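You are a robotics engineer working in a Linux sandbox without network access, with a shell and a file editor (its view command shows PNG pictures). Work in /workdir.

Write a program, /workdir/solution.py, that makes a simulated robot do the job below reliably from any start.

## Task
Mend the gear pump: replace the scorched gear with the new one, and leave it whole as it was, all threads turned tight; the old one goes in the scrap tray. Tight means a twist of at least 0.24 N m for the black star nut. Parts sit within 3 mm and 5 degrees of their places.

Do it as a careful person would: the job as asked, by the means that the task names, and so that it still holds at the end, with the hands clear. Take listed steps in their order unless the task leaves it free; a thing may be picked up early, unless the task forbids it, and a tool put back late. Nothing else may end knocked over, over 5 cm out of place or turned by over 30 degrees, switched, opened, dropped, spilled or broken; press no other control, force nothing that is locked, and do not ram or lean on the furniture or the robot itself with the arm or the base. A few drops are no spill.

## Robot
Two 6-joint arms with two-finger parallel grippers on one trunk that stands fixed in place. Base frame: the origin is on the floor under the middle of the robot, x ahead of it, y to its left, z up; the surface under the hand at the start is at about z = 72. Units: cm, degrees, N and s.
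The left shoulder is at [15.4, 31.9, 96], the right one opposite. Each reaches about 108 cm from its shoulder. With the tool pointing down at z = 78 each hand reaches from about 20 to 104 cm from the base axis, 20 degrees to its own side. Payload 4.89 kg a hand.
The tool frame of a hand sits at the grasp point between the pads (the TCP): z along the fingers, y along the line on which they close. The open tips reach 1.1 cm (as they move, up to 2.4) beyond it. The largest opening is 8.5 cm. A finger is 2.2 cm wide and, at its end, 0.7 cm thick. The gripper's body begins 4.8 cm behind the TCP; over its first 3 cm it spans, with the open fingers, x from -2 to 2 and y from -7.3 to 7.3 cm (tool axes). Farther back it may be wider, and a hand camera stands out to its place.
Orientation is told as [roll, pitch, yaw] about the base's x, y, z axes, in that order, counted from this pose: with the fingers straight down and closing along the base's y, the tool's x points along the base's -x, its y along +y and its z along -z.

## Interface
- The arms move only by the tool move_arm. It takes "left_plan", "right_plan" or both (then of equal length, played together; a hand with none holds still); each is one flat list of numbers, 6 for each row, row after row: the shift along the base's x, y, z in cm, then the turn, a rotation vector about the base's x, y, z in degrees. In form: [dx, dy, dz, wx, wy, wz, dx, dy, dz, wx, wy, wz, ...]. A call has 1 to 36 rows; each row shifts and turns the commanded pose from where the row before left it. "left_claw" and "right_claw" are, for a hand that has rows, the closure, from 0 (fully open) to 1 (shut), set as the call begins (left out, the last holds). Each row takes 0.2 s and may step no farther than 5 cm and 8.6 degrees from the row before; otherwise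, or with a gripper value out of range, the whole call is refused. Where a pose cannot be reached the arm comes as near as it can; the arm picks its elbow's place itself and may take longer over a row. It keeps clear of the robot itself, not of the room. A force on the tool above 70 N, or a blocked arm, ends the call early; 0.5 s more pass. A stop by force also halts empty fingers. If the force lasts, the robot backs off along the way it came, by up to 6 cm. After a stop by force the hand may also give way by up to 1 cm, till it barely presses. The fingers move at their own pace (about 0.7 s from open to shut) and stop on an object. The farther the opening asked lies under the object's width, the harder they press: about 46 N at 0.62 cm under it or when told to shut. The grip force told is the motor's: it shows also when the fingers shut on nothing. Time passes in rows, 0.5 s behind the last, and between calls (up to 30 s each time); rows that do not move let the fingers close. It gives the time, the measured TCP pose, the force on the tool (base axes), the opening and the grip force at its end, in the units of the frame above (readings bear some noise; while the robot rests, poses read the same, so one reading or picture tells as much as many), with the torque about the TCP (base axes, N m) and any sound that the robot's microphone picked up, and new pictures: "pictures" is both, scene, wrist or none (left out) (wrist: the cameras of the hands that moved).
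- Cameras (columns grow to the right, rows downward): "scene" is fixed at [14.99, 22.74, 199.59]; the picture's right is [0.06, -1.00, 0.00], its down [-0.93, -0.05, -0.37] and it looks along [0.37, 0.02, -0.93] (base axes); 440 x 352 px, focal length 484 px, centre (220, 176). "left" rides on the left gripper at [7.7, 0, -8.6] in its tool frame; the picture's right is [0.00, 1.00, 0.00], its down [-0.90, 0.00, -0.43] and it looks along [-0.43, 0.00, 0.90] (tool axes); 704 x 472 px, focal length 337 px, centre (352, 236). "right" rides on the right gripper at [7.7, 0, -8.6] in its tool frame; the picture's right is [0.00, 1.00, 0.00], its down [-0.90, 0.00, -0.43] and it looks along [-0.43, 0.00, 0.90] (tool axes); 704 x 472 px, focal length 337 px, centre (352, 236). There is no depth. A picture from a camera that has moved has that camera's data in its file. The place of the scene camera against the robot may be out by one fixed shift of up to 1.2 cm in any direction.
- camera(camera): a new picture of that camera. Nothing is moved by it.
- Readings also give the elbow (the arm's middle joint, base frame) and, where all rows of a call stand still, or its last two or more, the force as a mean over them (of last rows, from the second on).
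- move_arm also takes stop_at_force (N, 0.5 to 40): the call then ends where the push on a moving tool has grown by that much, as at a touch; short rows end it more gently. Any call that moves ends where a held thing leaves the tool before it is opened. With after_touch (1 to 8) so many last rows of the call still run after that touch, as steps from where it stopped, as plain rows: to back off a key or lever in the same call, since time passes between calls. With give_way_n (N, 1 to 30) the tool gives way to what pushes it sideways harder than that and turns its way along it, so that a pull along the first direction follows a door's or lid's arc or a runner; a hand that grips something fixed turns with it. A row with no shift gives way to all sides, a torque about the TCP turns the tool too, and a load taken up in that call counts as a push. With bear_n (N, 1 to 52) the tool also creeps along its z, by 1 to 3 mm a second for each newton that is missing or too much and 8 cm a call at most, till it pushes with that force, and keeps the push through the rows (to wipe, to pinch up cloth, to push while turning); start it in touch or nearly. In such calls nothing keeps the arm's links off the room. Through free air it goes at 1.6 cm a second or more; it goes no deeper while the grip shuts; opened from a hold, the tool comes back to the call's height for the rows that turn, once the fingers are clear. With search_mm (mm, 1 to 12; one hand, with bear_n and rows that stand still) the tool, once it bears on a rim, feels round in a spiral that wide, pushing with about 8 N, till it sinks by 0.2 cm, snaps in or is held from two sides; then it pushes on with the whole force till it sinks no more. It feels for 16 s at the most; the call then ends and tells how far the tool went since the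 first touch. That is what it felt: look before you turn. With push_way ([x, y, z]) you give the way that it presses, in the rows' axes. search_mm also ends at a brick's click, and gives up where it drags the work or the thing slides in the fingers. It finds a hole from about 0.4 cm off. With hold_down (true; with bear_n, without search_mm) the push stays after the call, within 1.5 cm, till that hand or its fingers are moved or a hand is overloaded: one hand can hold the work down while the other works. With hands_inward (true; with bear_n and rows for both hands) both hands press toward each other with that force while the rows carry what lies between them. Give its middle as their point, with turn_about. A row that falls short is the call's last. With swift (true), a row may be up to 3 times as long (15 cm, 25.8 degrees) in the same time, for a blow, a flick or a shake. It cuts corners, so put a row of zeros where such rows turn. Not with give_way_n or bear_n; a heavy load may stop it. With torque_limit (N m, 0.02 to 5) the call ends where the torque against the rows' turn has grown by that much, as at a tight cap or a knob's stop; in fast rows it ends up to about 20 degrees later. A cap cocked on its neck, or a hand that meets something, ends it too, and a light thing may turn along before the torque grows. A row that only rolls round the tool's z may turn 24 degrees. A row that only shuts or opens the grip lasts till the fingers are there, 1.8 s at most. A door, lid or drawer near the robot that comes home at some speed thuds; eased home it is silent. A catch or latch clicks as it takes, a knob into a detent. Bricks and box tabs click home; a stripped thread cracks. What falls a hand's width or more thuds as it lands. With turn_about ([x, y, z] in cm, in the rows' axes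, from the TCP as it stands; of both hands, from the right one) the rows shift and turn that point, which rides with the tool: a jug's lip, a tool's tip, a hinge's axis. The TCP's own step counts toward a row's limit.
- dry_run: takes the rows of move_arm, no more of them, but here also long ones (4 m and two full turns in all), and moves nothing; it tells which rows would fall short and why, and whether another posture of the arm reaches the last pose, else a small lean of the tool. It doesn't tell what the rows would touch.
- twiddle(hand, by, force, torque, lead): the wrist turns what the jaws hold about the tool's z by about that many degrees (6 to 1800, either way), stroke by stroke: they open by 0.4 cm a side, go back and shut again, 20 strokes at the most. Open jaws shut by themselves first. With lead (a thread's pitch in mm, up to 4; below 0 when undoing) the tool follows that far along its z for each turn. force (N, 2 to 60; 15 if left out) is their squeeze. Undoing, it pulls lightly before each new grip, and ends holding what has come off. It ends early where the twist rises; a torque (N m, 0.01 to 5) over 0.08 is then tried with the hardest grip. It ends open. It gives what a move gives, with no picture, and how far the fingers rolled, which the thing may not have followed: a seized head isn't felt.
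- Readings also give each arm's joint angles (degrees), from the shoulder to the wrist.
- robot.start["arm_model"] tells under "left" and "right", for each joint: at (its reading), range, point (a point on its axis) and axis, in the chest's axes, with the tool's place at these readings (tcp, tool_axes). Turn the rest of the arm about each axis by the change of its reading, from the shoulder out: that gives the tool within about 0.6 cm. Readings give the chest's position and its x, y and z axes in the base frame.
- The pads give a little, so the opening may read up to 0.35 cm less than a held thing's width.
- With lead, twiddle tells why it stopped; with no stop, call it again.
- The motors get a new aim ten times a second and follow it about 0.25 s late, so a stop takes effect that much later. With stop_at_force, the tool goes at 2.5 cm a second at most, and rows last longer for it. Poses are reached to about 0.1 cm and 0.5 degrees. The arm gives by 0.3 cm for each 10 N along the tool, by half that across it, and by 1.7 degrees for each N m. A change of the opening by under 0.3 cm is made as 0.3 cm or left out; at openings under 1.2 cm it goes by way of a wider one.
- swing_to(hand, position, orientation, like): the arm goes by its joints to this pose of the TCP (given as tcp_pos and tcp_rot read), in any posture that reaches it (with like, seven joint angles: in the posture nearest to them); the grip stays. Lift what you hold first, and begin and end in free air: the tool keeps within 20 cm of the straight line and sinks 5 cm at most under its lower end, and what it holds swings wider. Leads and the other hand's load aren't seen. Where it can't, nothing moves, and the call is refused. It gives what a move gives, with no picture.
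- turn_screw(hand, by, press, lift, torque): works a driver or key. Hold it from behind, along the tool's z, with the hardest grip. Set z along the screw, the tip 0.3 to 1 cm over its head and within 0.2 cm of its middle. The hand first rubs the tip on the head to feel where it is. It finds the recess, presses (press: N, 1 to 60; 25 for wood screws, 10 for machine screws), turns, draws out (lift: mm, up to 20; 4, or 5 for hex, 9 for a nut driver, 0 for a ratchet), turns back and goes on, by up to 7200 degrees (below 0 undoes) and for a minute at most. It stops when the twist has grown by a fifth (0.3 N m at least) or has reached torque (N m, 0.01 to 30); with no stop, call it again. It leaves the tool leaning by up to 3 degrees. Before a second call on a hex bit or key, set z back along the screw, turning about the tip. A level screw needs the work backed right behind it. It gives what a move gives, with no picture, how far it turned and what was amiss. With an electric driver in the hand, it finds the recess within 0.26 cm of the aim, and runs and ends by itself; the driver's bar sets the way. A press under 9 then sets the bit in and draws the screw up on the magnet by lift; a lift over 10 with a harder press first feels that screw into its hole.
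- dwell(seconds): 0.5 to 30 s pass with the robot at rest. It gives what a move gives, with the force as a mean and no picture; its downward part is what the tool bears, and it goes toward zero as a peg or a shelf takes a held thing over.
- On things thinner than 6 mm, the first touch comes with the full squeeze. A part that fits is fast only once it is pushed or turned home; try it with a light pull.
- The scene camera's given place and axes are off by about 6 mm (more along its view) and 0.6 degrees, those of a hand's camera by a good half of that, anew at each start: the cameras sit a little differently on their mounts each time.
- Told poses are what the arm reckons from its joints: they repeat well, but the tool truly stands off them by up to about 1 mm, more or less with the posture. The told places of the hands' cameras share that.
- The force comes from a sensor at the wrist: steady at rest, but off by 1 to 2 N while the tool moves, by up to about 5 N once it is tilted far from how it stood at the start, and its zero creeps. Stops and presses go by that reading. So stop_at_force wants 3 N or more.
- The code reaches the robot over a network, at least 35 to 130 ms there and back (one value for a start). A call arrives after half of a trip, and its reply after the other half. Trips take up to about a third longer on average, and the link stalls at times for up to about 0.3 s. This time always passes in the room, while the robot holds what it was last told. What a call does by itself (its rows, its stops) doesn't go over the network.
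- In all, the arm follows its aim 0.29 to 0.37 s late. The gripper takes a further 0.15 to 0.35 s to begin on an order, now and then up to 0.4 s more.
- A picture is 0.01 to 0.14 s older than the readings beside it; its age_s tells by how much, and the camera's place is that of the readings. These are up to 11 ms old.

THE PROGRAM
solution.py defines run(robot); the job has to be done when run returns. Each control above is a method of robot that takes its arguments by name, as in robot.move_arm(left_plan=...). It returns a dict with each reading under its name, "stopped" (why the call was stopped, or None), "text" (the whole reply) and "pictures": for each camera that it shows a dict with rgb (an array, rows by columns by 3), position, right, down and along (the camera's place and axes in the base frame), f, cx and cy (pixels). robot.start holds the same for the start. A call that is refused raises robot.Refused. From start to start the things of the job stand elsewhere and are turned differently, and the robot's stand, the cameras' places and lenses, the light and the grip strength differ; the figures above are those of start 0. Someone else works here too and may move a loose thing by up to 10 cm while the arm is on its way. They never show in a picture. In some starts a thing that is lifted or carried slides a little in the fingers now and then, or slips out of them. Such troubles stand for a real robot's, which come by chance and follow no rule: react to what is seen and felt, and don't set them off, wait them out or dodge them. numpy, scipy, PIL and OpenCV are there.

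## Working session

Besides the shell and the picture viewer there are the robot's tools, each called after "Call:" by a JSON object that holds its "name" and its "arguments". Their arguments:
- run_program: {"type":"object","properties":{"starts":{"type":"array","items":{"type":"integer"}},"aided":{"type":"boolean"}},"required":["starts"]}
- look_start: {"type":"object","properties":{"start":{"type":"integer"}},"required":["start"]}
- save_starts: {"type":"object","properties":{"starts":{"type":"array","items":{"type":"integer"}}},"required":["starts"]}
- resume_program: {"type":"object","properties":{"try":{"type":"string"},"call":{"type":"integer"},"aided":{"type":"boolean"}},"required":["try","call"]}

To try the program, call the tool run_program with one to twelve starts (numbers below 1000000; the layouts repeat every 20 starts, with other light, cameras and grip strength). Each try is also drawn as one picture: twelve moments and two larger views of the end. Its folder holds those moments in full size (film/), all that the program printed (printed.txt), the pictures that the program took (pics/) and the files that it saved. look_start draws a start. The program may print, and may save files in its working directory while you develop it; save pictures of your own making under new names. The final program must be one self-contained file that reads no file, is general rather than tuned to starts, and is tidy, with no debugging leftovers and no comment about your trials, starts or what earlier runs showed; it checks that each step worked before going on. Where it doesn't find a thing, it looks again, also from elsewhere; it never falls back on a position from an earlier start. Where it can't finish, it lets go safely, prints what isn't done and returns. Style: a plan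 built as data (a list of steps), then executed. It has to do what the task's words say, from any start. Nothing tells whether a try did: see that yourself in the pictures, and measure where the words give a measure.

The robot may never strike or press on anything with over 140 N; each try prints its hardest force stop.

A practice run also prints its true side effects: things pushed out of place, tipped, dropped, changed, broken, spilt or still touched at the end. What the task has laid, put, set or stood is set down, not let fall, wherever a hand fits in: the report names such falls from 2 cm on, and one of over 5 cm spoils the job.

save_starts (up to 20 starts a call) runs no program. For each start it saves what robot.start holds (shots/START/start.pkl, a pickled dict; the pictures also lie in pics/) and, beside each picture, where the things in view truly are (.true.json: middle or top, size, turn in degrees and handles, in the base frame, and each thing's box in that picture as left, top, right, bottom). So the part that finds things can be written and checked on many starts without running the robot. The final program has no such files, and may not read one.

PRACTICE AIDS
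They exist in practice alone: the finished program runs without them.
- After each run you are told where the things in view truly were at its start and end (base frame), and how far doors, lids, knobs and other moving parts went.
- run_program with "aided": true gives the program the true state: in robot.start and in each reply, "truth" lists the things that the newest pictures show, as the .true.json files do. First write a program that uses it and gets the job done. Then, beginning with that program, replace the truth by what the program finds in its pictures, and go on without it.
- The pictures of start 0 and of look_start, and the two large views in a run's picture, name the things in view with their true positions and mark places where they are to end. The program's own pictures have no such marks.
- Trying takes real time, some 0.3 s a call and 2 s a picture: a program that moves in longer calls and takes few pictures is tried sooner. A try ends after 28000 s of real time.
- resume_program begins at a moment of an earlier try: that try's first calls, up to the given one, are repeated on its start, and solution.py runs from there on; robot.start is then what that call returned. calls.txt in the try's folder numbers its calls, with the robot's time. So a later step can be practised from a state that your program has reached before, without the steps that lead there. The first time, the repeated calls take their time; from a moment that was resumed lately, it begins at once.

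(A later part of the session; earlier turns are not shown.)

```bash
cd /workdir && sed -n '/> inspect_gears/,$p' runs/018_start21/log.txt | cut -c1-215 | sed 's/the force on the tool changed.*//' | sed -n '1,150p'
```

```text
 > inspect_gears()
  #207 t346  p[39.37  1.97 86.87] r[  0.    0.  -90.8] F[-0.4  0.4  0.5] Tz-0.02 g7.39/0.2 
  #208 t349  p[49.46 19.92 87.9 ] r[ 0.1 -0.2 -0.2] F[-0.5 -0.7  1.1] Tz0.0 g7.39/0.1 
  #209 t350  p[49.45 19.9  87.89] r[ 0.2 -0.2 -0.2] F[-0.2 -0.3  1. ] Tz0.0 g7.39/0.0 
  PIC v032 #210
  = locate( GEAR <[49.44 21.54 75.67] [  0.    0.  -90.6]> 0.30) -> (<[49.44 21.56 75.67] [  0.    0.  -90.5]>, 0.61) 
  = locate( GEAR <[49.41 18.29 75.67] [  0.    0.  -90.6]> 0.30) -> (<[49.41 18.3  75.67] [  0.    0.  -72.5]>, 0.64) 
  = redness( <[49.44 21.56 75.67] [  0.    0.  -90.5]>) -> -0.00 
  = redness( <[49.41 18.3  75.67] [  0.    0.  -72.5]>) -> 0.27 
 > scrap( scorched gear)
  > find( scorched gear)
   #211 t354 left_c=0.59 p[49.41 18.36 86.88] r[ -0.1   0.1 -90.8] F[-0.2  0.2  1.1] Tz0.01 g3.46/0.1 
   #212 t355 left_c=0.59 p[49.41 18.37 86.89] r[ -0.1   0.1 -90.8] F[-0.3  0.5  0.7] Tz0.0 g3.46/0.1 
   PIC v033 #213
   = locate( GEAR <[49.41 18.3  75.67] [  0.    0.  -72.5]> 2.00 180) -> (<[49.48 18.3  75.67] [  0.    0.  -72.5]>, 0.79) 
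  > pick( scorched gear)
   #214 t356  p[49.73 18.58 83.98] r[ -0.1   0.1 -90.7] F[-0.4 -0.6  0.8] Tz0.0 g3.46/0.0 
   #215 t357  p[49.49 18.34 83.88] r[ -0.1   0.1 -90.8] F[-0.7  0.   1. ] Tz0.0 g3.46/0.0 
   #216 t360 stop_a=6 p[49.5  18.34 80.9 ] r[ -0.1   0.1 -90.8] F[0.  0.4 1. ] Tz0.01 g3.46/0.1 
   PIC v034 #217
   = locate( GEAR <[49.48 18.3  75.67] [  0.    0.  -72.5]> 0.60 8) -> (<[49.47 18.28 75.67] [  0.    0.  -72.5]>, 0.66) 
   #218 t361 left_c=1.00 p[49.48 18.34 80.88] r[ -0.2   0.1 -90.8] F[-1.2  0.7  1.2] Tz0.01 g1.19/34.7 HELD [-0.06  0.13 -2.58] yaw -72.0 tilt 1
  > lift()
   #219 t364 stop_a=20 p[49.56 18.27 85.48] r[ -0.1   0.1 -90.8] F[-0.5  0.1 -0.6] Tz-0.02 g1.19/34.6 HELD [-0.03  0.04 -2.58] yaw -72.0 tilt 1
  > find_tray()
   #220 t365  p[49.51 18.3  89.4 ] r[ -0.1   0.1 -90.8] F[0.1 0.3 0. ] Tz-0.01 g1.19/34.5 HELD [-0.1   0.09 -2.5 ] yaw -72.0 tilt 1
   #221 t369  p[59.8  41.76 89.94] r[0.2 0.  0. ] F[ 0.  -0.3  0. ] Tz0.0 g1.19/34.6 HELD [ 0.    0.13 -2.54] yaw 18.0 tilt 0
   #222 t370  p[59.79 41.75 89.94] r[ 0.2 -0.1 -0.1] F[-0.2 -0.1  0.2] Tz0.01 g1.19/34.3 HELD [ 0.01  0.14 -2.54] yaw 18.0 tilt 0
   PIC v035 #223
   > spot_by_colour(  TRAY (0, 14, 0.40) 2.00 4 [59.79 41.71 71.87] 20)
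    = locate( TRAY <[59.5  42.05 71.87] [0. 0. 0.]> 4) -> (<[59.62 42.06 71.87] [ 0.   0.  89.4]>, 0.38) 
   = spot_by_colour -> (<[59.62 42.06 71.87] [ 0.   0.  89.4]>, 0.38) 
   #224 t372  p[ 61.74  41.74 101.92] r[-0.2 21.8 -0.3] F[0.3 0.8 1. ] Tz0.01 g1.19/34.9 HELD [-0.01  0.06 -2.5 ] yaw 20.0 tilt 22
   #225 t373  p[ 61.75  41.74 101.92] r[-0.2 21.7 -0.3] F[0.4 0.5 1.2] Tz0.01 g1.19/34.4 HELD [-0.03  0.06 -2.51] yaw 20.0 tilt 22
   PIC v036 #226
   > spot_by_colour(  TRAY (0, 14, 0.40) 2.00 4 [59.79 41.71 71.87] 20)
    = locate( TRAY <[58.95 42.43 71.87] [0. 0. 0.]> 4) -> (<[59.9  42.14 71.87] [ 0.   0.  89.4]>, 0.65) 
   = spot_by_colour -> (<[59.9  42.14 71.87] [ 0.   0.  89.4]>, 0.65) 
  > set_down( <[59.9  42.14 72.27] [ 0.   0.  89.4]>)
   #227 t376  p[59.96 42.21 89.48] r[  0.   -0.1 -72.8] F[-0.4  0.1  0.2] Tz0.01 g1.19/34.3 HELD [-0.08  0.06 -2.58] yaw -54.0 tilt 0
   #228 t378  p[59.89 42.2  81.59] r[  0.   -0.1 -72.8] F[-0.7 -0.2  0.3] Tz0.0 g1.19/34.8 HELD [-0.07  0.13 -2.49] yaw -54.0 tilt 0
   > check_grip()
    PIC v037 #229
     = locate( GEAR <[59.91 42.13 76.36] [ -0.   -0.1 -54.7]> 1.20 180) -> (<[59.99 42.12 76.36] [ -0.   -0.1 -54.7]>, 0.62) 
     = locate( GEAR <[59.91 42.13 75.96] [ -0.   -0.1 -54.7]> 1.20 180) -> (<[60.09 41.79 75.96] [ -0.   -0.1 -54.5]>, 0.61) 
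     = locate( GEAR <[59.8  42.48 76.37] [  1.8   5.6 -54.6]> 1.20 180) -> (<[59.84 42.64 76.38] [  0.4   5.9 -68.8]>, 0.41) 
     = locate( GEAR <[60.02 41.78 76.38] [ -1.9  -5.8 -54.6]> 1.20 180) -> (<[60.13 41.68 76.4 ] [ -1.8  -5.8 -55.2]>, 0.44) 
     = locate( GEAR <[59.8  42.48 75.97] [  1.8   5.6 -54.6]> 1.20 180) -> (<[59.96 42.18 75.93] [  1.8   5.6 -54.9]>, 0.47) 
     = locate( GEAR <[60.02 41.78 75.98] [ -1.9  -5.8 -54.6]> 1.20 180) -> (<[60.23 41.34 76.03] [ -1.2  -6.  -61.9]>, 0.56) 
     = locate( GEAR <[59.66 42.95 76.44] [  4.4  13.2 -54.2]> 1.20 180) -> (<[59.64 43.27 76.52] [ -0.2  13.9 -73.8]>, 0.24) 
     = locate( GEAR <[60.16 41.31 76.48] [ -4.5 -13.4 -54.2]> 1.20 180) -> (<[60.32 41.09 76.54] [ -7.9 -11.7 -38.5]>, 0.47) 
     = locate( GEAR <[59.91 42.13 76.76] [ -0.   -0.1 -54.7]> 1.20 180) -> (<[59.94 42.46 76.76] [ -0.   -0.1 -68.4]>, 0.37) 
     = locate( GEAR <[59.91 42.13 75.56] [ -0.   -0.1 -54.7]> 1.20 180) -> (<[60.18 41.41 75.56] [ -0.   -0.1 -53.9]>, 0.44) 
     = locate( GEAR <[59.66 42.95 76.04] [  4.4  13.2 -54.2]> 1.20 180) -> (<[59.81 42.69 75.97] [  4.3  13.2 -54.6]>, 0.33) 
     = locate( GEAR <[60.16 41.31 76.08] [ -4.5 -13.4 -54.2]> 1.20 180) -> (<[60.4  40.8  76.22] [ -0.2 -14.1 -72.1]>, 0.47) 
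     = locate( GEAR <[59.49 43.51 76.63] [  7.8  22.7 -53.2]> 1.20 180) -> (<[59.31 44.46 77.06] [  8.   22.6 -52.8]>, 0.21) 
     = locate( GEAR <[60.34 40.76 76.69] [ -7.9 -22.8 -53.1]> 1.20 180) -> (<[60.59 40.32 76.91] [ -6.8 -23.2 -55.9]>, 0.35) 
    = locate_in_hand( GEAR <[ 0.07  0.   -5.23] [ 0.   0.  18.1]>) -> (<[ 0.82  0.06 -5.71] [-1.2 -3.2 20.1]>, 0.65) [2.5s]
   #230 t381  p[59.75 42.56 82.15] r[  0.1   3.4 -74.9] F[-0.5  0.1 -0.3] Tz0.0 g1.19/34.5 HELD [-0.07  0.11 -2.56] yaw -56.0 tilt 3
   #231 t383 stop_a=5 p[59.75 42.58 78.91] r[  0.1   3.4 -74.9] F[-0.2  0.   0.2] Tz0.01 g1.19/35.1 HELD [-0.05  0.1  -2.52] yaw -56.0 tilt 3
   #232 t386 stop_a=4 p[59.77 42.58 77.45] r[  0.1   3.4 -74.9] F[-0.2  0.2  1. ] Tz0.0 g1.19/34.3 HELD [-0.05  0.08 -2.56] yaw -57.0 tilt 3 stopped in row 11 (left hand): 
   > release()
    #233 t388 left_c=0.59 p[59.77 42.59 77.45] r[  0.1   3.4 -74.9] F[0.1 0.  0.8] Tz0.01 g3.56/0.2 
    #234 t390  p[59.76 42.57 83.45] r[  0.1   3.4 -74.9] F[-0.6  0.3  0.1] Tz-0.01 g3.56/0.0 
   PIC v038 #235
   = locate( GEAR <[59.9  42.14 72.27] [ 0.   0.  89.4]> 1.50 180) -> (<[59.73 42.88 72.27] [ 0.  0. 87.]>, 0.73) 
 > inspect_pocket()
  #236 t391  p[59.77 42.57 86.87] r[  0.1   3.4 -74.9] F[-0.4  0.2  0.2] Tz-0.02 g3.56/0.2 
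  #237 t394  p[49.54 19.9  87.83] r[  0.    0.  -90.2] F[0.  0.3 0.4] Tz0.01 g3.56/0.1 
  #238 t395  p[49.52 19.92 87.83] r[  0.    0.  -90.2] F[0.1 0.5 0.5] Tz0.0 g3.56/0.0 
  PIC v039 #239
  = locate( GEAR <[49.44 21.54 75.67] [  0.    0.  -90.6]> 0.30) -> (<[49.49 21.57 75.67] [  0.    0.  -90.5]>, 0.73) 
 > put_on( new gear)
  > find( new gear)
   #240 t397 left_c=0.59 p[55.53  0.28 86.86] r[  0.    0.1 -90.7] F[-0.6  0.1  0.3] Tz0.01 g3.56/0.0 
   #241 t398 left_c=0.59 p[55.52  0.28 84.07] r[  0.1   0.  -90.7] F[-0.5  0.3  1.3] Tz0.01 g3.56/0.0 
   PIC v040 #242
   = locate( GEAR <[55.46  0.29 72.87] [ 0.  0. 39.]> 2.00 180) -> (<[55.77  0.4  72.87] [ 0.  0. 57.]>, 0.85) 
  > pick( new gear)
   #243 t400  p[55.97  0.59 81.15] r[  0.    0.  -90.7] F[-0.2  0.3  1. ] Tz0.01 g3.56/0.2 
   #244 t401  p[55.82  0.44 81.06] r[  0.1   0.  -90.7] F[-0.3  0.7  0.8] Tz0.02 g3.56/0.2 
   #245 t402  p[55.95  0.58 81.17] r[  0.1   0.  -90.7] F[-0.1 -0.1  0.7] Tz-0.01 g3.56/0.0 
   #246 t403  p[55.81  0.35 81.05] r[  0.1   0.  -90.7] F[-0.2  0.2  0.2] Tz0.0 g3.56/0.0 
   #247 t403  p[55.95  0.62 81.16] r[  0.1   0.  -90.7] F[-0.1  0.3  0.2] Tz0.0 g3.56/0.0 
   #248 t404  p[55.81  0.37 81.06] r[  0.1   0.  -90.7] F[0.  0.3 0.9] Tz0.0 g3.56/0.1 
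   #249 t407 stop_a=6 p[55.76  0.38 78.05] r[  0.1   0.  -90.7] F[-0.8 -0.4  0.7] Tz-0.01 g3.56/0.1 
   PIC v041 #250
   = locate( GEAR <[55.77  0.4  72.87] [ 0.  0. 57.]> 0.60 8) -> (<[55.78  0.37 72.87] [ 0.   0.  57.1]>, 0.83) 
   #251 t409 left_c=1.00 p[55.76  0.37 78.05] r[  0.1   0.  -90.7] F[-0.4 -0.4  0.5] Tz-0.01 g1.19/34.7 HELD [-0.13  0.13 -2.55] yaw -51.0 tilt 0
  > lift()
   #252 t411 stop_a=20 p[55.72  0.4  82.68] r[  0.1   0.  -90.7] F[-0.5  0.  -0.5] Tz0.0 g1.19/35.2 HELD [-0.1   0.07 -2.58] yaw -51.0 tilt 0
  > insert( -90.55)
   #253 t413  p[55.71  0.4  89.3 ] r[  0.    0.  -90.7] F[-0.5  0.  -0.4] Tz-0.01 g1.19/34.9 HELD [-0.1   0.09 -2.5 ] yaw -51.0 tilt 0
   #254 t415  p[49.35 18.28 89.33] r[ -0.1   0.2 -76.7] F[-0.2 -0.3 -0.2] Tz0.0 g1.19/34.9 HELD [-0.1   0.08 -2.53] yaw -37.0 tilt 0
   #255 t417  p[49.34 18.27 84.24] r[ -0.1   0.2 -76.8] F[-0.6 -0.1  0.3] Tz0.01 g1.19/34.7 HELD [-0.01  0.07 -2.54] yaw -37.0 tilt 0
   > check_grip()
    PIC v042 #256
     = locate( GEAR <[49.33 18.27 79.06] [ 0.2 -0.1 70.9]> 1.20 180) -> (<[49.39 18.32 79.06] [ 0.2 -0.1 71.7]>, 0.58) 
     = locate( GEAR <[49.33 18.27 78.66] [ 0.2 -0.1 70.9]> 1.20 180) -> (<[49.44 17.98 78.66] [ 0.2 -0.1 53.3]>, 0.58) 
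     = locate( GEAR <[49.25 18.63 79.08] [ 3.4 -5.2 70.7]> 1.20 180) -> (<[49.25 18.84 79.1 ] [ 2.  -5.9 85.2]>, 0.41) 
     = locate( GEAR <[49.41 17.92 79.08] [-3.   5.  70.8]> 1.20 180) -> (<[49.48 17.86 79.08] [-2.6  5.2 75.3]>, 0.37) 
     = locate( GEAR <[49.25 18.63 78.68] [ 3.4 -5.2 70.7]> 1.20 180) -> (<[49.32 18.5  78.66] [ 3.6 -5.1 69.1]>, 0.45) 
     = locate( GEAR <[49.41 17.92 78.68] [-3.   5.  70.8]> 1.20 180) -> (<[49.55 17.51 78.72] [-4.1  4.1 56.7]>, 0.54) 
     = locate( GEAR <[49.14 19.09 79.16] [  7.8 -11.9  70.1]> 1.20 180) -> (<[49.15 19.43 79.24] [  3.8 -13.7  88. ]>, 0.25) 
     = locate( GEAR <[49.52 17.45 79.16] [-7.4 11.7 70.1]> 1.20 180) -> (<[49.63 17.24 79.22] [-4.2 13.2 84.9]>, 0.42) 
     = locate( GEAR <[49.33 18.27 79.46] [ 0.2 -0.1 70.9]> 1.20 180) -> (<[49.35 18.66 79.46] [ 0.2 -0.1 52.8]>, 0.32) 
     = locate( GEAR <[49.33 18.27 78.26] [ 0.2 -0.1 70.9]> 1.20 180) -> (<[49.49 17.65 78.25] [ 0.2 -0.  51.1]>, 0.47) 
     = locate( GEAR <[49.14 19.09 78.76] [  7.8 -11.9  70.1]> 1.20 180) -> (<[49.2  18.94 78.72] [  8.2 -11.7  68.2]>, 0.35) 
     = locate( GEAR <[49.52 17.45 78.76] [-7.4 11.7 70.1]> 1.20 180) -> (<[49.69 16.96 78.89] [-4.3 13.1 84.4]>, 0.44) 
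     = locate( GEAR <[49.01 19.65 79.36] [ 13.6 -20.2  68.4]> 1.20 180) -> (<[49.03 20.17 79.58] [  6.2 -23.4  88.1]>, 0.20) 
     = locate( GEAR <[49.65 16.89 79.36] [-13.2  20.   68.6]> 1.20 180) -> (<[49.78 16.44 79.57] [-9.2 22.  79.6]>, 0.31) 
    = locate_in_hand( GEAR <[ 0.01  0.   -5.18] [  0.    0.  147.7]>) -> (<[ 0.1   0.05 -5.46] [  0.8  -1.2 147.6]>, 0.66) [2.6s]
   #257 t420  p[49.45 18.72 84.14] r[  0.1  -1.5 -76.4] F[-1.  -0.7  0.1] Tz0.01 g1.19/34.9 HELD [-0.01  0.14 -2.64] yaw -36.0 tilt 2
   #258 t421  p[49.29 18.52 84.02] r[  0.   -1.5 -76.4] F[-0.2 -0.2  0.3] Tz0.0 g1.19/34.5 HELD [-0.02  0.1  -2.62] yaw -36.0 tilt 1
   #259 t425 stop_a=5 p[49.37 18.42 80.92] r[  0.   -1.5 -76.4] F[ 0.  -0.8  1.7] Tz0.01 g1.19/35.1 HELD [-0.02  0.12 -2.62] yaw -36.0 tilt 1 stopped in row 17 (left hand): 
  > release()
   #260 t427 left_c=0.59 p[49.28 18.55 80.93] r[  0.1  -1.5 -76.4] F[-0.5 -0.1  0.7] Tz0.01 g3.56/0.1 
   #261 t428  p[49.22 18.56 86.9 ] r[  0.   -1.5 -76.4] F[-0.6  0.3  0.4] Tz-0.02 g3.56/0.0 
  PIC v043 #262
  = locate( GEAR <[49.41 18.29 75.67] [  0.    0.  -72.6]> 0.60 180) -> (<[49.42 18.3  75.67] [  0.    0.  -72.4]>, 0.86) 
 > put_on( wear plate)
  > find( wear plate)
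   #263 t431 left_c=0.13 p[39.48  2.02 86.86] r[  0.3   0.  -90.6] F[0.  0.4 0.6] Tz0.0 g7.42/0.0 
   #264 t432 left_c=0.13 p[39.51  1.99 80.  ] r[  0.3   0.  -90.6] F[-1.  -0.1  0.6] Tz0.0 g7.42/0.0 
   PIC v044 #265
   = locate( PLATE <[39.48  1.97 71.87] [  0.    0.  -90.7]> 2.00 15) -> (<[39.48  1.96 71.87] [  0.    0.  -90.6]>, 0.94) 
  > pick( wear plate)
   #266 t434  p[39.72  2.2  77.13] r[  0.3   0.  -90.6] F[-0.6  0.1  1. ] Tz0.01 g7.42/0.0 
   #267 t435  p[39.44  1.99 77.03] r[  0.3   0.  -90.6] F[-0.5  0.1  0.3] Tz0.0 g7.42/0.1 
   #268 t437 stop_a=6 p[39.45  2.   74.02] r[  0.3   0.  -90.6] F[-0.4  0.   1. ] Tz0.01 g7.42/0.0 
   PIC v045 #269
   = locate( PLATE <[39.48  1.96 71.87] [  0.    0.  -90.6]> 0.60 4) -> (<[39.48  1.95 71.87] [  0.    0.  -90.7]>, 0.85) 
   #270 t440 left_c=1.00 p[39.43  2.01 74.01] r[  0.3   0.  -90.6] F[-1.4  0.1  0.7] Tz0.0 g5.81/34.9 HELD [ 0.01  0.16 -1.61] yaw -90.0 tilt 0
  > lift()
   #271 t442 stop_a=20 p[39.46  2.03 78.63] r[  0.2   0.  -90.6] F[ 0.1 -0.1 -4. ] Tz-0.01 g5.81/34.6 HELD [ 0.03  0.13 -1.63] yaw -90.0 tilt 0
  > insert( -90.55)
   #272 t444  p[39.45  2.01 86.35] r[  0.2   0.  -90.6] F[-0.7  0.  -4.8] Tz-0.01 g5.81/34.8 HELD [ 0.01  0.14 -1.65] yaw -90.0 tilt 0
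   #273 t446  p[49.36 19.96 86.38] r[  0.1   0.  -90.6] F[-0.6 -0.4 -4.1] Tz-0.01 g5.81/35.2 HELD [-0.04  0.14 -1.58] yaw -90.0 tilt 0
   #274 t447  p[49.4  19.99 85.47] r[  0.1   0.  -90.6] F[-0.4  0.2 -3.7] Tz0.0 g5.81/35.1 HELD [-0.01  0.1  -1.67] yaw -90.0 tilt 0
   > check_grip()
    PIC v046 #275
    = locate_in_hand( PLATE <[ 0.05  0.   -2.15] [0. 0. 0.]>) -> (<[ 0.02  0.04 -2.17] [-0.1  0.1 -0.1]>, 0.85) 
   #276 t448  p[49.58 20.16 85.09] r[  0.1   0.  -90.6] F[-0.5  0.4 -3.6] Tz0.01 g5.81/34.8 HELD [-0.04  0.12 -1.59] yaw -90.0 tilt 0
   #277 t449  p[49.34 19.94 84.96] r[  0.1   0.  -90.6] F[-0.5 -0.1 -3.8] Tz0.0 g5.81/34.5 HELD [-0.06  0.06 -1.66] yaw -90.0 tilt 0
   #278 t450  p[49.63 20.19 85.04] r[  0.1   0.  -90.6] F[-0.2  0.1 -3.8] Tz0.0 g5.81/34.6 HELD [-0.01  0.07 -1.64] yaw -90.0 tilt 0
   #279 t451  p[49.38 19.97 84.95] r[  0.1   0.  -90.6] F[ 0.  -0.1 -4. ] Tz0.0 g5.81/35.2 HELD [-0.03  0.12 -1.65] yaw -90.0 tilt 0
   #280 t457 stop_a=5 p[49.42 19.99 80.25] r[  0.1   0.  -90.6] F[-0.5 -0.5 -2.9] Tz0.01 g5.81/34.2 HELD [-0.01  0.08 -1.65] yaw -90.0 tilt 0 stopped in row 26 (left hand): 
  > release()
   #281 t458 left_c=0.13 p[49.42 19.99 80.25] r[  0.1   0.  -90.6] F[-0.8 -0.1  0.8] Tz0.01 g7.39/0.1 
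   #282 t460  p[49.44 19.97 86.22] r[  0.1   0.  -90.6] F[-0.5  0.3  0.6] Tz-0.02 g7.39/0.1 
```

```bash
cd /workdir && sed -n '/> inspect_gears/,$p' runs/018_start21/log.txt | cut -c1-200 | sed 's/stopped in row/ST/; s/(left hand): the force.*//' | sed -n '153,400p' | grep -v "left_c=0.46\|> regrip\|locate( NUT\|PIC"
```

```text
 > put_on( cover)
  > find( cover)
   #284 t461  p[49.43 19.99 86.9 ] r[  0.1   0.  -90.6] F[-0.1  0.3  0.1] Tz-0.02 g7.39/0.1 
   #285 t463 left_c=0.13 p[41.42 37.99 86.9 ] r[ -0.1   0.  -91.2] F[-0.4 -0.6  1. ] Tz-0.02 g7.39/0.1 
   #286 t465 left_c=0.13 p[41.45 37.96 80.5 ] r[  0.   -0.1 -91.2] F[-0.4  0.2  0.9] Tz-0.01 g7.39/0.0 
   = locate( COVER <[41.39 37.93 71.87] [  0.    0.  -90.9]> 2.00 15) -> (<[41.38 37.94 71.87] [  0.    0.  -90.9]>, 0.89) 
  > pick( cover)
   #288 t466  p[41.62 38.21 77.59] r[  0.   -0.1 -91.2] F[-0.5  0.6  0.5] Tz-0.01 g7.39/0.0 
   #289 t467  p[41.44 37.94 77.48] r[  0.   -0.1 -91.2] F[-0.1  0.   0.8] Tz-0.01 g7.39/0.0 
   #290 t468  p[41.61 38.18 77.58] r[  0.   -0.1 -91.2] F[-0.2  0.1  1. ] Tz0.0 g7.39/0.0 
   #291 t469  p[41.33 37.93 77.54] r[  0.   -0.1 -91.2] F[-0.2 -0.1  0.1] Tz0.0 g7.39/0.1 
   #292 t470  p[41.63 38.2  77.53] r[  0.   -0.1 -91.2] F[-1.  -0.2  0.6] Tz-0.01 g7.39/0.1 
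   #293 t471  p[41.46 37.94 77.53] r[  0.   -0.1 -91.2] F[-0.2  0.1  0.7] Tz0.01 g7.39/0.1 
   #294 t474 stop_a=6 p[41.42 37.94 74.52] r[  0.   -0.1 -91.2] F[-0.6 -0.2  1. ] Tz0.01 g7.39/0.1 
   = locate( COVER <[41.38 37.94 71.87] [  0.    0.  -90.9]> 0.60 4) -> (<[41.4  37.94 71.87] [  0.    0.  -90.8]>, 0.78) 
   #296 t476 left_c=1.00 p[41.38 37.94 74.5 ] r[ -0.1  -0.1 -91.2] F[-0.6 -0.1  0.3] Tz0.0 g5.21/34.9 HELD [-0.06  0.12 -1.2 ] yaw -91.0 tilt 0
  > lift()
   #297 t479 stop_a=20 p[41.4  37.94 79.1 ] r[  0.    0.  -91.2] F[-0.4 -0.3  0.8] Tz-0.01 g4.12/1.0 HELD [ 0.04  0.2  -5.8 ] yaw -93.0 tilt 0 ST 10 (left hand): the held thing left the to
  !! lift Trouble('the cover does not come away')
 !! put_on Trouble('the cover does not come away')
 > recover()
  #298 t480  p[41.4  37.94 79.1 ] r[  0.    0.  -91.2] F[0.  0.1 0.8] Tz-0.02 g0.0/28.0 HELD [ 0.04  0.2  -5.8 ] yaw -93.0 tilt 0
  #299 t482 left_c=0.13 p[41.4  37.94 79.1 ] r[  0.    0.  -91.2] F[-0.1 -0.2  1.1] Tz0.0 g7.49/0.0 HELD [ 0.04  0.2  -5.8 ] yaw -93.0 tilt 0
  #300 t484  p[41.41 37.93 89.87] r[  0.1   0.  -91.2] F[-0.4 -0.1  0.1] Tz-0.01 g7.49/0.0 
 > put_on( cover)
  > find( cover)
   #301 t486 left_c=0.13 p[41.43 37.95 80.47] r[  0.   -0.1 -90.8] F[-0.1 -0.3  0.8] Tz0.01 g7.49/0.0 
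   = locate( COVER <[41.38 37.94 71.87] [  0.    0.  -90.9]> 2.00 15) -> (<[41.53 37.86 71.87] [  0.    0.  -93.1]>, 0.91) 
  > pick( cover)
   #303 t488  p[41.8  38.08 77.56] r[ -0.2  -0.1 -93.1] F[-0.4  0.1  0.9] Tz0.02 g7.49/0.1 
   #304 t488  p[41.56 37.85 77.49] r[ -0.2  -0.1 -93.1] F[ 0.3 -0.3  0.3] Tz0.0 g7.49/0.1 
   #305 t491 stop_a=6 p[41.56 37.85 74.49] r[ -0.2  -0.1 -93.1] F[-0.1 -0.2  1.1] Tz0.01 g7.49/0.2 
   = locate( COVER <[41.53 37.86 71.87] [  0.    0.  -93.1]> 0.60 4) -> (<[41.57 37.85 71.87] [  0.   0. -93.]>, 0.78) 
   #307 t493 left_c=1.00 p[41.53 37.84 74.48] r[ -0.2  -0.1 -93.1] F[-0.9 -0.1  0.6] Tz-0.05 g5.21/35.3 HELD [-0.07  0.07 -1.18] yaw -93.0 tilt 0
  > lift()
   #308 t496 stop_a=20 p[41.54 37.85 79.09] r[ -0.2  -0.1 -93.1] F[-0.9 -0.2 -3.7] Tz-0.01 g5.21/34.9 HELD [-0.06  0.06 -1.19] yaw -93.0 tilt 0
  > insert( -90.55)
   #309 t498  p[41.53 37.84 86.8 ] r[ -0.1  -0.1 -93.1] F[-0.2  0.5 -3.4] Tz-0.02 g5.21/34.6 HELD [-0.07  0.07 -1.2 ] yaw -93.0 tilt 0
   #310 t500  p[49.47 19.94 86.76] r[  0.1   0.1 -90.6] F[-0.6  0.3 -3.2] Tz0.01 g5.21/35.3 HELD [-0.06  0.13 -1.16] yaw -90.0 tilt 0
   #311 t501  p[49.49 19.95 85.97] r[  0.1   0.1 -90.6] F[-0.3 -0.1 -2.4] Tz0.02 g5.21/35.0 HELD [-0.15  0.11 -1.17] yaw -90.0 tilt 0
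   > check_grip()
    = locate_in_hand( COVER <[-0.    0.   -2.62] [0. 0. 0.]>) -> (<[-0.01  0.04 -2.63] [-0.   0.1 -0.1]>, 0.81) 
   #313 t502  p[49.62 20.17 85.51] r[  0.    0.1 -90.6] F[-0.5 -0.2 -2.6] Tz0.01 g5.21/34.8 HELD [-0.13  0.08 -1.11] yaw -90.0 tilt 0
   #314 t503  p[49.48 19.95 85.41] r[  0.1   0.1 -90.6] F[-0.3 -0.1 -2.9] Tz0.0 g5.21/34.3 HELD [-0.15  0.12 -1.11] yaw -90.0 tilt 0
   #315 t504  p[49.63 20.18 85.52] r[  0.    0.1 -90.6] F[-0.1 -0.3 -2.5] Tz0.01 g5.21/34.1 HELD [-0.12  0.07 -1.12] yaw -90.0 tilt 0
   #316 t505  p[49.36 19.88 85.4 ] r[  0.1   0.1 -90.6] F[-0.4 -0.1 -2.5] Tz0.0 g5.21/34.8 HELD [-0.12  0.04 -1.1 ] yaw -90.0 tilt 0
   #317 t510 stop_a=5 p[49.42 19.91 81.48] r[  0.    0.  -90.6] F[-0.6  0.2 -2.5] Tz0.01 g5.21/34.6 HELD [-0.09  0.08 -1.18] yaw -90.0 tilt 0 ST 22 
  > release()
   #318 t511 left_c=0.13 p[49.42 19.91 81.49] r[  0.    0.  -90.6] F[-0.8  0.   0.3] Tz0.01 g7.49/0.1 
   #319 t513  p[49.32 19.92 87.51] r[  0.1   0.  -90.6] F[-0.8  0.4  0.4] Tz-0.02 g7.49/0.2 
  = locate( COVER <[49.43 19.91 78.87] [  0.    0.  -90.6]> 0.60 6) -> (<[49.44 19.95 78.87] [  0.    0.  -90.8]>, 0.81) 
 > put_on( second nut)
  > find( second nut)
  > pick( second nut)
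   #324 t520  p[37.72 14.09 77.99] r[ 0.  -0.2  0. ] F[-0.4 -0.1  1. ] Tz0.01 g4.55/0.0 
   #325 t520  p[37.58 13.92 77.89] r[ 0.  -0.2  0. ] F[-0.1 -0.4  0.6] Tz0.01 g4.59/0.1 
   #326 t523 stop_a=6 p[37.49 13.92 74.94] r[ 0.  -0.2  0. ] F[-0.5 -0.2  1. ] Tz0.02 g4.55/0.0 
   #328 t524 left_c=1.00 p[37.49 13.92 74.95] r[ 0.  -0.2  0. ] F[-0.6  0.   0.7] Tz0.01 g3.23/35.1 HELD [ 0.2  -0.02 -1.85] yaw -155.0 tilt 0
  > lift()
   #329 t527 stop_a=20 p[37.53 13.93 79.57] r[ 0.  -0.2  0. ] F[-0.7 -0.1 -0.1] Tz-0.01 g3.23/34.9 HELD [ 0.16 -0.03 -1.87] yaw -155.0 tilt 0
  #330 t529  p[37.52 13.94 87.21] r[ 0.  -0.1  0. ] F[-0.4 -0.1 -0.2] Tz-0.01 g3.23/34.9 HELD [ 0.18  0.06 -1.91] yaw -155.0 tilt 0
  #331 t530  p[49.32 15.19 87.19] r[ 0.  -0.1  0. ] F[-0.8  0.1  0.5] Tz0.0 g3.23/34.7 HELD [ 0.18  0.11 -1.89] yaw -155.0 tilt 0
  #332 t531  p[49.34 15.2  87.28] r[ 0.  -0.2  0. ] F[-1.  -0.4  0.4] Tz-0.01 g3.23/35.1 HELD [ 0.15  0.1  -1.88] yaw -155.0 tilt 0
  #333 t534  p[49.36 15.2  87.23] r[  0.1  -0.1 143.3] F[-0.5 -0.3  0.3] Tz0.01 g3.23/35.0 HELD [ 0.02 -0.11 -1.93] yaw -12.0 tilt 1
  > insert( 143.50)
   #334 t535  p[49.3  15.2  86.41] r[  0.1   0.  143.3] F[-0.7  0.3  0.3] Tz0.01 g3.23/35.3 HELD [ 0.06 -0.08 -1.91] yaw -12.0 tilt 1
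   > check_grip()
    = locate_in_hand( NUT <[ 0.04  0.   -3.07] [  0.    0.  -14.3]>) -> (<[-0.07  0.   -3.07] [ -0.    0.  -14.3]>, 0.62) 
   #336 t536  p[49.49 15.48 86.02] r[  0.1  -0.1 143.3] F[-0.4  0.   0.4] Tz0.01 g3.23/34.9 HELD [ 0.06 -0.11 -1.92] yaw -12.0 tilt 1
   #337 t537  p[49.23 15.22 85.87] r[  0.    0.  143.3] F[0.  0.  0.7] Tz-0.01 g3.23/34.6 HELD [-0.01 -0.11 -1.87] yaw -12.0 tilt 0
   #338 t538  p[49.51 15.5  85.96] r[  0.1  -0.1 143.3] F[-0.4 -0.4  0.4] Tz0.0 g3.23/34.9 HELD [ 0.06 -0.08 -1.86] yaw -12.0 tilt 1
   #339 t539  p[49.36 15.29 85.96] r[  0.1   0.  143.3] F[-0.2  0.1  0.3] Tz-0.01 g3.23/34.7 HELD [ 0.03 -0.12 -1.86] yaw -12.0 tilt 0
   #340 t541 stop_a=5 p[49.45 15.21 84.94] r[  0.1   0.3 143.3] F[ 3.5 -0.8  0.7] Tz0.0 g3.23/34.7 HELD [ 0.02 -0.11 -1.94] yaw -12.0 tilt 0 ST 8 
  > screw_down( second nut)
   #341 t542  p[49.46 15.21 84.94] r[  0.2   0.2 143.4] F[ 1.7 -4.3  2.2] Tz0.0 g3.23/34.9 HELD [ 0.03 -0.1  -1.94] yaw -12.0 tilt 0
   #342 t546 torque=0.25 p[49.47 15.25 84.82] r[   0.     0.  -176.5] F[ 2.8 -1.6  3.3] Tz0.04 g3.23/34.9 HELD [-0.03 -0.05 -1.92] yaw 28.0 tilt 0
   > nut_rise( second nut)
   = nut_rise -> 0.55 
    #346 t552  p[49.35 15.29 84.68] r[  0.    0.  143.8] F[-0.6 -0.3  0.2] Tz0.01 g4.65/0.0 HELD [-0.12 -0.1  -1.78] yaw 28.0 tilt 0
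    #347 t553  p[49.41 15.25 84.69] r[  0.    0.  143.6] F[-0.4 -0.4  0.5] Tz0.01 g4.65/0.1 HELD [-0.04 -0.09 -1.79] yaw 28.0 tilt 0
    #348 t555 left_c=1.00 p[49.41 15.23 84.69] r[  0.    0.  143.6] F[-1.1 -1.   0.8] Tz0.02 g3.27/35.0 HELD [-0.03 -0.11 -1.79] yaw 28.0 tilt 0
   #349 t559 torque=0.25 p[49.43 15.23 84.57] r[   0.    -0.1 -176.4] F[-0.8 -0.5  3.4] Tz0.03 g3.27/34.6 HELD [-0.08 -0.07 -1.77] yaw 68.0 tilt 0
   > nut_rise( second nut)
   = nut_rise -> 0.43 
    #353 t565  p[49.43 15.22 84.48] r[  0.   -0.1 143.6] F[-0.5 -0.5  1.1] Tz0.01 g4.59/0.1 HELD [-0.01 -0.11 -1.68] yaw 68.0 tilt 0
    #354 t566  p[49.43 15.22 84.48] r[ -0.1  -0.1 143.4] F[-0.9 -0.5  1. ] Tz0.0 g4.59/0.0 HELD [-0.01 -0.1  -1.68] yaw 68.0 tilt 0
    #355 t568 left_c=1.00 p[49.43 15.21 84.49] r[  0.   -0.1 143.4] F[-1.3 -0.9  0.8] Tz-0.01 g3.23/35.0 HELD [-0.01 -0.11 -1.69] yaw 68.0 tilt 0
   #356 t572 torque=0.25 p[49.42 15.24 84.38] r[   0.     0.  -176.3] F[-0.5 -0.4  1. ] Tz0.03 g3.23/34.9 HELD [-0.08 -0.05 -1.68] yaw 109.0 tilt 0
   > nut_rise( second nut)
   = nut_rise -> 0.31 
    #360 t578  p[49.37 15.24 84.33] r[  0.1  -0.2 143.5] F[-0.4  0.2  0.7] Tz-0.02 g4.59/0.1 HELD [-0.07 -0.13 -1.63] yaw 109.0 tilt 0
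    #361 t579  p[49.41 15.23 84.33] r[  0.1  -0.3 143.3] F[-0.6 -0.2  0.5] Tz-0.01 g4.59/0.0 HELD [-0.04 -0.11 -1.63] yaw 109.0 tilt 0
    #362 t581 left_c=1.00 p[49.41 15.23 84.34] r[  0.1  -0.3 143.4] F[-0.5 -0.1  0.4] Tz0.02 g3.27/34.3 HELD [-0.04 -0.11 -1.64] yaw 109.0 tilt 0
   #363 t585 torque=0.25 p[49.43 15.23 84.23] r[   0.     0.  -176.6] F[-0.6  0.   3.5] Tz0.03 g3.27/34.9 HELD [-0.07 -0.07 -1.63] yaw 149.0 tilt 0
   > nut_rise( second nut)
   = nut_rise -> 0.21 
    #367 t591  p[49.42 15.22 84.18] r[ -0.1  -0.1 143.5] F[ 0.1 -0.2  0.1] Tz0.0 g4.65/0.0 HELD [-0.02 -0.11 -1.58] yaw 148.0 tilt 0
    #368 t592  p[49.41 15.22 84.18] r[ -0.1  -0.1 143.4] F[-0.4 -0.2  0.1] Tz0.0 g4.65/0.1 HELD [-0.03 -0.12 -1.58] yaw 148.0 tilt 0
    #369 t594 left_c=1.00 p[49.41 15.22 84.19] r[ -0.1  -0.1 143.4] F[-0.1 -0.2  0.8] Tz0.03 g3.23/34.8 HELD [-0.03 -0.12 -1.59] yaw 148.0 tilt 0
   #370 t602 torque=0.25 p[49.4  15.23 84.09] r[  -0.3   -0.2 -176.5] F[-0.8 -0.9 -1.5] Tz0.03 g3.23/34.7 HELD [-0.11 -0.06 -1.59] yaw -172.0 tilt 0
   > nut_rise( second nut)
   = nut_rise -> 0.08 
    #374 t609  p[49.45 15.25 84.21] r[ -0.1  -0.2 143.5] F[-0.4  0.1  0.4] Tz0.0 g4.59/0.1 HELD [-0.02 -0.07 -1.71] yaw -172.0 tilt 0
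    #375 t609  p[49.45 15.25 84.21] r[ -0.1  -0.2 143.5] F[-0.1  0.   0.3] Tz0.0 g4.59/0.1 HELD [-0.02 -0.07 -1.71] yaw -172.0 tilt 0
    #376 t611 left_c=1.00 p[49.39 15.24 84.12] r[ -0.1  -0.2 143.4] F[-2.1 -0.3  0.3] Tz-0.01 g3.27/35.2 HELD [-0.06 -0.11 -1.62] yaw -172.0 tilt 0
   #377 t619 torque=0.25 p[49.38 15.21 84.  ] r[  -0.2   -0.1 -176.5] F[ 0.7 -0.3 -5.1] Tz-0.03 g3.27/35.3 HELD [-0.13 -0.08 -1.6 ] yaw -132.0 tilt 0
   > nut_rise( second nut)
   = nut_rise -> -0.01 
    #381 t627  p[49.39 15.24 84.15] r[  0.1   0.1 143.3] F[-0.8 -0.5  0.8] Tz-0.01 g4.65/0.1 HELD [-0.05 -0.12 -1.75] yaw -132.0 tilt 0
    #382 t628  p[49.4  15.23 84.16] r[  0.1   0.1 143.2] F[-0.9 -0.1  0.8] Tz0.0 g4.65/0.0 HELD [-0.04 -0.12 -1.76] yaw -132.0 tilt 0
    #383 t629 left_c=1.00 p[49.4  15.23 84.16] r[  0.1   0.1 143.2] F[-0.7 -0.2  1.4] Tz-0.01 g3.27/34.9 HELD [-0.04 -0.12 -1.76] yaw -132.0 tilt 0
   #384 t635 torque=0.25 p[49.41 15.24 84.09] r[   0.     0.1 -102.7] F[-1.3  0.   0.4] Tz-0.47 g3.23/34.5 HELD [-0.08  0.07 -1.79] yaw -24.0 tilt 0 ST 27 (left hand): the torque grew by t
   > nut_rise( second nut)
   = nut_rise -> -0.02 
  > release()
   #388 t639  p[49.41 15.24 90.06] r[   0.     0.1 -101.9] F[-0.8 -0.4  0. ] Tz-0.02 g4.65/0.1 
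 > put_on( first nut)
  > find( first nut)
  > pick( first nut)
   #393 t646  p[39.5  24.17 78.06] r[ 0.  -0.1  0.7] F[-0.5 -0.8  0.9] Tz0.0 g4.65/0.0 
   #394 t646  p[39.35 23.92 77.97] r[ 0.  -0.1  0.6] F[ 0.1 -0.2  0. ] Tz0.0 g4.65/0.0 
   #395 t647  p[39.51 24.22 78.09] r[ 0.  -0.1  0.7] F[-0.5 -0.1  0.7] Tz0.0 g4.65/0.0 
   #396 t648  p[39.26 24.01 77.97] r[ 0.  -0.1  0.6] F[ 0.1 -0.1  0.4] Tz-0.01 g4.65/0.1 
   #397 t649  p[39.51 24.15 78.07] r[ 0.  -0.1  0.2] F[-0.6  0.   0.6] Tz0.0 g4.65/0.1 
   #398 t650  p[39.34 23.87 77.97] r[ 0.  -0.1  0.1] F[-0.9 -0.3  0.6] Tz0.0 g4.65/0.1 
   #399 t653 stop_a=6 p[39.31 23.87 74.96] r[ 0.  -0.1  0.1] F[-0.3 -0.3  0.8] Tz-0.01 g4.65/0.1 
   #401 t655 left_c=1.00 p[39.32 23.9  74.98] r[ 0.  -0.1  0.1] F[-1.  -0.4  0.3] Tz-0.01 g3.27/34.9 HELD [ 0.08 -0.   -1.88] yaw -167.0 tilt 0
  > lift()
   #402 t658 stop_a=20 p[39.31 23.89 79.58] r[ 0.  -0.1  0.2] F[-0.2 -0.5 -0.1] Tz-0.02 g3.27/35.0 HELD [ 0.09  0.01 -1.98] yaw -167.0 tilt 0
  #403 t659  p[39.32 23.91 87.25] r[ 0.  -0.1  0.2] F[-0.1 -0.4 -0.1] Tz-0.03 g3.27/34.4 HELD [ 0.08 -0.01 -1.95] yaw -167.0 tilt 0
  #404 t661  p[49.52 24.67 87.23] r[ 0.  -0.1  0.1] F[-0.7  0.  -0.5] Tz-0.01 g3.27/34.9 HELD [ 0.08  0.03 -1.93] yaw -167.0 tilt 0
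  #405 t662  p[49.5  24.66 87.23] r[ 0.  -0.1  0.1] F[-0.9 -0.1 -0.7] Tz-0.01 g3.27/35.0 HELD [-0.    0.04 -1.93] yaw -167.0 tilt 0
  #406 t664  p[49.51 24.67 87.25] r[ -0.3   0.1 154.7] F[-0.7  0.1 -0.4] Tz-0.01 g3.27/35.1 HELD [-0.07 -0.06 -1.95] yaw -12.0 tilt 0
  > insert( 154.90)
   #407 t665  p[49.48 24.67 86.43] r[ -0.3   0.1 154.8] F[-0.4 -0.2  0.2] Tz0.0 g3.27/34.8 HELD [-0.09 -0.07 -1.93] yaw -12.0 tilt 0
   > check_grip()
    = locate_in_hand( NUT <[-0.02  0.   -3.09] [  0.    0.  -25.8]>) -> (<[-0.15  0.05 -3.09] [ -0.    0.  -25.9]>, 0.62) 
   #409 t666  p[49.54 24.96 86.02] r[ -0.2   0.1 154.7] F[-0.4 -0.5  0.9] Tz0.0 g3.27/34.7 HELD [-0.03 -0.06 -1.92] yaw -12.0 tilt 0
   #410 t667  p[49.37 24.78 85.92] r[ -0.3   0.1 154.7] F[-0.4  0.1  0.1] Tz0.0 g3.27/34.4 HELD [-0.11 -0.06 -1.92] yaw -12.0 tilt 0
   #411 t668  p[49.52 24.96 86.01] r[ -0.2   0.1 154.7] F[-0.7 -0.5  0. ] Tz0.01 g3.27/34.3 HELD [-0.05 -0.06 -1.91] yaw -12.0 tilt 0
   #412 t669  p[49.38 24.68 85.92] r[ -0.3   0.1 154.7] F[ 0.2  0.2 -0.2] Tz-0.01 g3.27/34.4 HELD [-0.1  -0.06 -1.92] yaw -12.0 tilt 0
   #413 t671 stop_a=5 p[49.38 24.64 84.96] r[ -0.2   0.1 154.7] F[-0.1  0.   1.1] Tz0.0 g3.27/34.8 HELD [-0.08 -0.1  -1.96] yaw -12.0 tilt 0 ST 7 
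  > screw_down( first nut)
   #414 t672  p[49.38 24.65 84.96] r[ -0.1   0.1 154.7] F[-1.1 -2.9  3.3] Tz0.01 g3.27/35.0 HELD [-0.08 -0.09 -1.96] yaw -12.0 tilt 0
   #415 t676 torque=0.25 p[49.38 24.63 84.85] r[  -0.1   -0.1 -165.1] F[ 2.1 -3.8  3.3] Tz0.03 g3.27/34.7 HELD [-0.14 -0.03 -1.95] yaw 28.0 tilt 0
   > nut_rise( first nut)
   = nut_rise -> 0.60 
    #419 t683  p[49.38 24.76 84.74] r[  0.1   0.2 154.7] F[-0.5 -0.5  0.4] Tz0.0 g4.59/0.2 HELD [-0.13 -0.   -1.84] yaw 28.0 tilt 0
    #420 t684  p[49.44 24.62 84.74] r[  0.1   0.1 154.6] F[-0.3 -0.9  0.4] Tz0.0 g4.59/0.0 HELD [-0.02 -0.1  -1.84] yaw 28.0 tilt 0
    #421 t685 left_c=1.00 p[49.44 24.63 84.75] r[  0.1   0.1 154.6] F[-0.4 -0.4  0.7] Tz0.01 g3.23/35.1 HELD [-0.02 -0.09 -1.85] yaw 28.0 tilt 0
   #422 t689 torque=0.25 p[49.44 24.64 84.6 ] r[  -0.1    0.1 -165.2] F[-1.4  0.1  2.5] Tz0.03 g3.23/34.6 HELD [-0.07 -0.04 -1.8 ] yaw 68.0 tilt 0
   > nut_rise( first nut)
   = nut_rise -> 0.51 
    #426 t695  p[49.41 24.59 84.53] r[  0.    0.  154.8] F[-0.1 -0.3 -0.1] Tz-0.01 g4.65/0.0 HELD [-0.03 -0.14 -1.73] yaw 68.0 tilt 0
    #427 t696  p[49.41 24.59 84.52] r[  0.    0.  154.6] F[-0.4 -0.3  0.3] Tz-0.01 g4.65/0.0 HELD [-0.03 -0.14 -1.72] yaw 68.0 tilt 0
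    #428 t698 left_c=1.00 p[49.43 24.62 84.58] r[ -0.1   0.  154.6] F[0.4 0.5 0.3] Tz-0.01 g3.27/35.0 HELD [-0.03 -0.1  -1.78] yaw 68.0 tilt 0
   #429 t702 torque=0.25 p[49.47 24.66 84.49] r[  -0.1    0.  -165.2] F[-0.7 -0.1  2.8] Tz0.03 g3.27/34.3 HELD [-0.04 -0.03 -1.79] yaw 108.0 tilt 0
   > nut_rise( first nut)
   = nut_rise -> 0.40 
    #433 t708  p[49.46 24.61 84.39] r[  0.    0.  154.7] F[-0.4 -0.2  0.6] Tz0.0 g4.55/0.0 HELD [ 0.   -0.1  -1.69] yaw 108.0 tilt 0
    #434 t709  p[49.45 24.61 84.39] r[  0.    0.  154.6] F[-0.3 -0.4  1.2] Tz-0.01 g4.55/0.1 HELD [-0.01 -0.1  -1.69] yaw 108.0 tilt 0
    #435 t711 left_c=1.00 p[49.45 24.61 84.4 ] r[  0.    0.  154.6] F[-0.4 -0.4  0.8] Tz0.0 g3.23/34.1 HELD [-0.01 -0.1  -1.7 ] yaw 108.0 tilt 0
   #436 t715 torque=0.25 p[49.46 24.64 84.29] r[  -0.2    0.  -165.2] F[-0.3 -0.4  0.4] Tz0.02 g3.23/34.5 HELD [-0.05 -0.04 -1.69] yaw 148.0 tilt 0
   > nut_rise( first nut)
```

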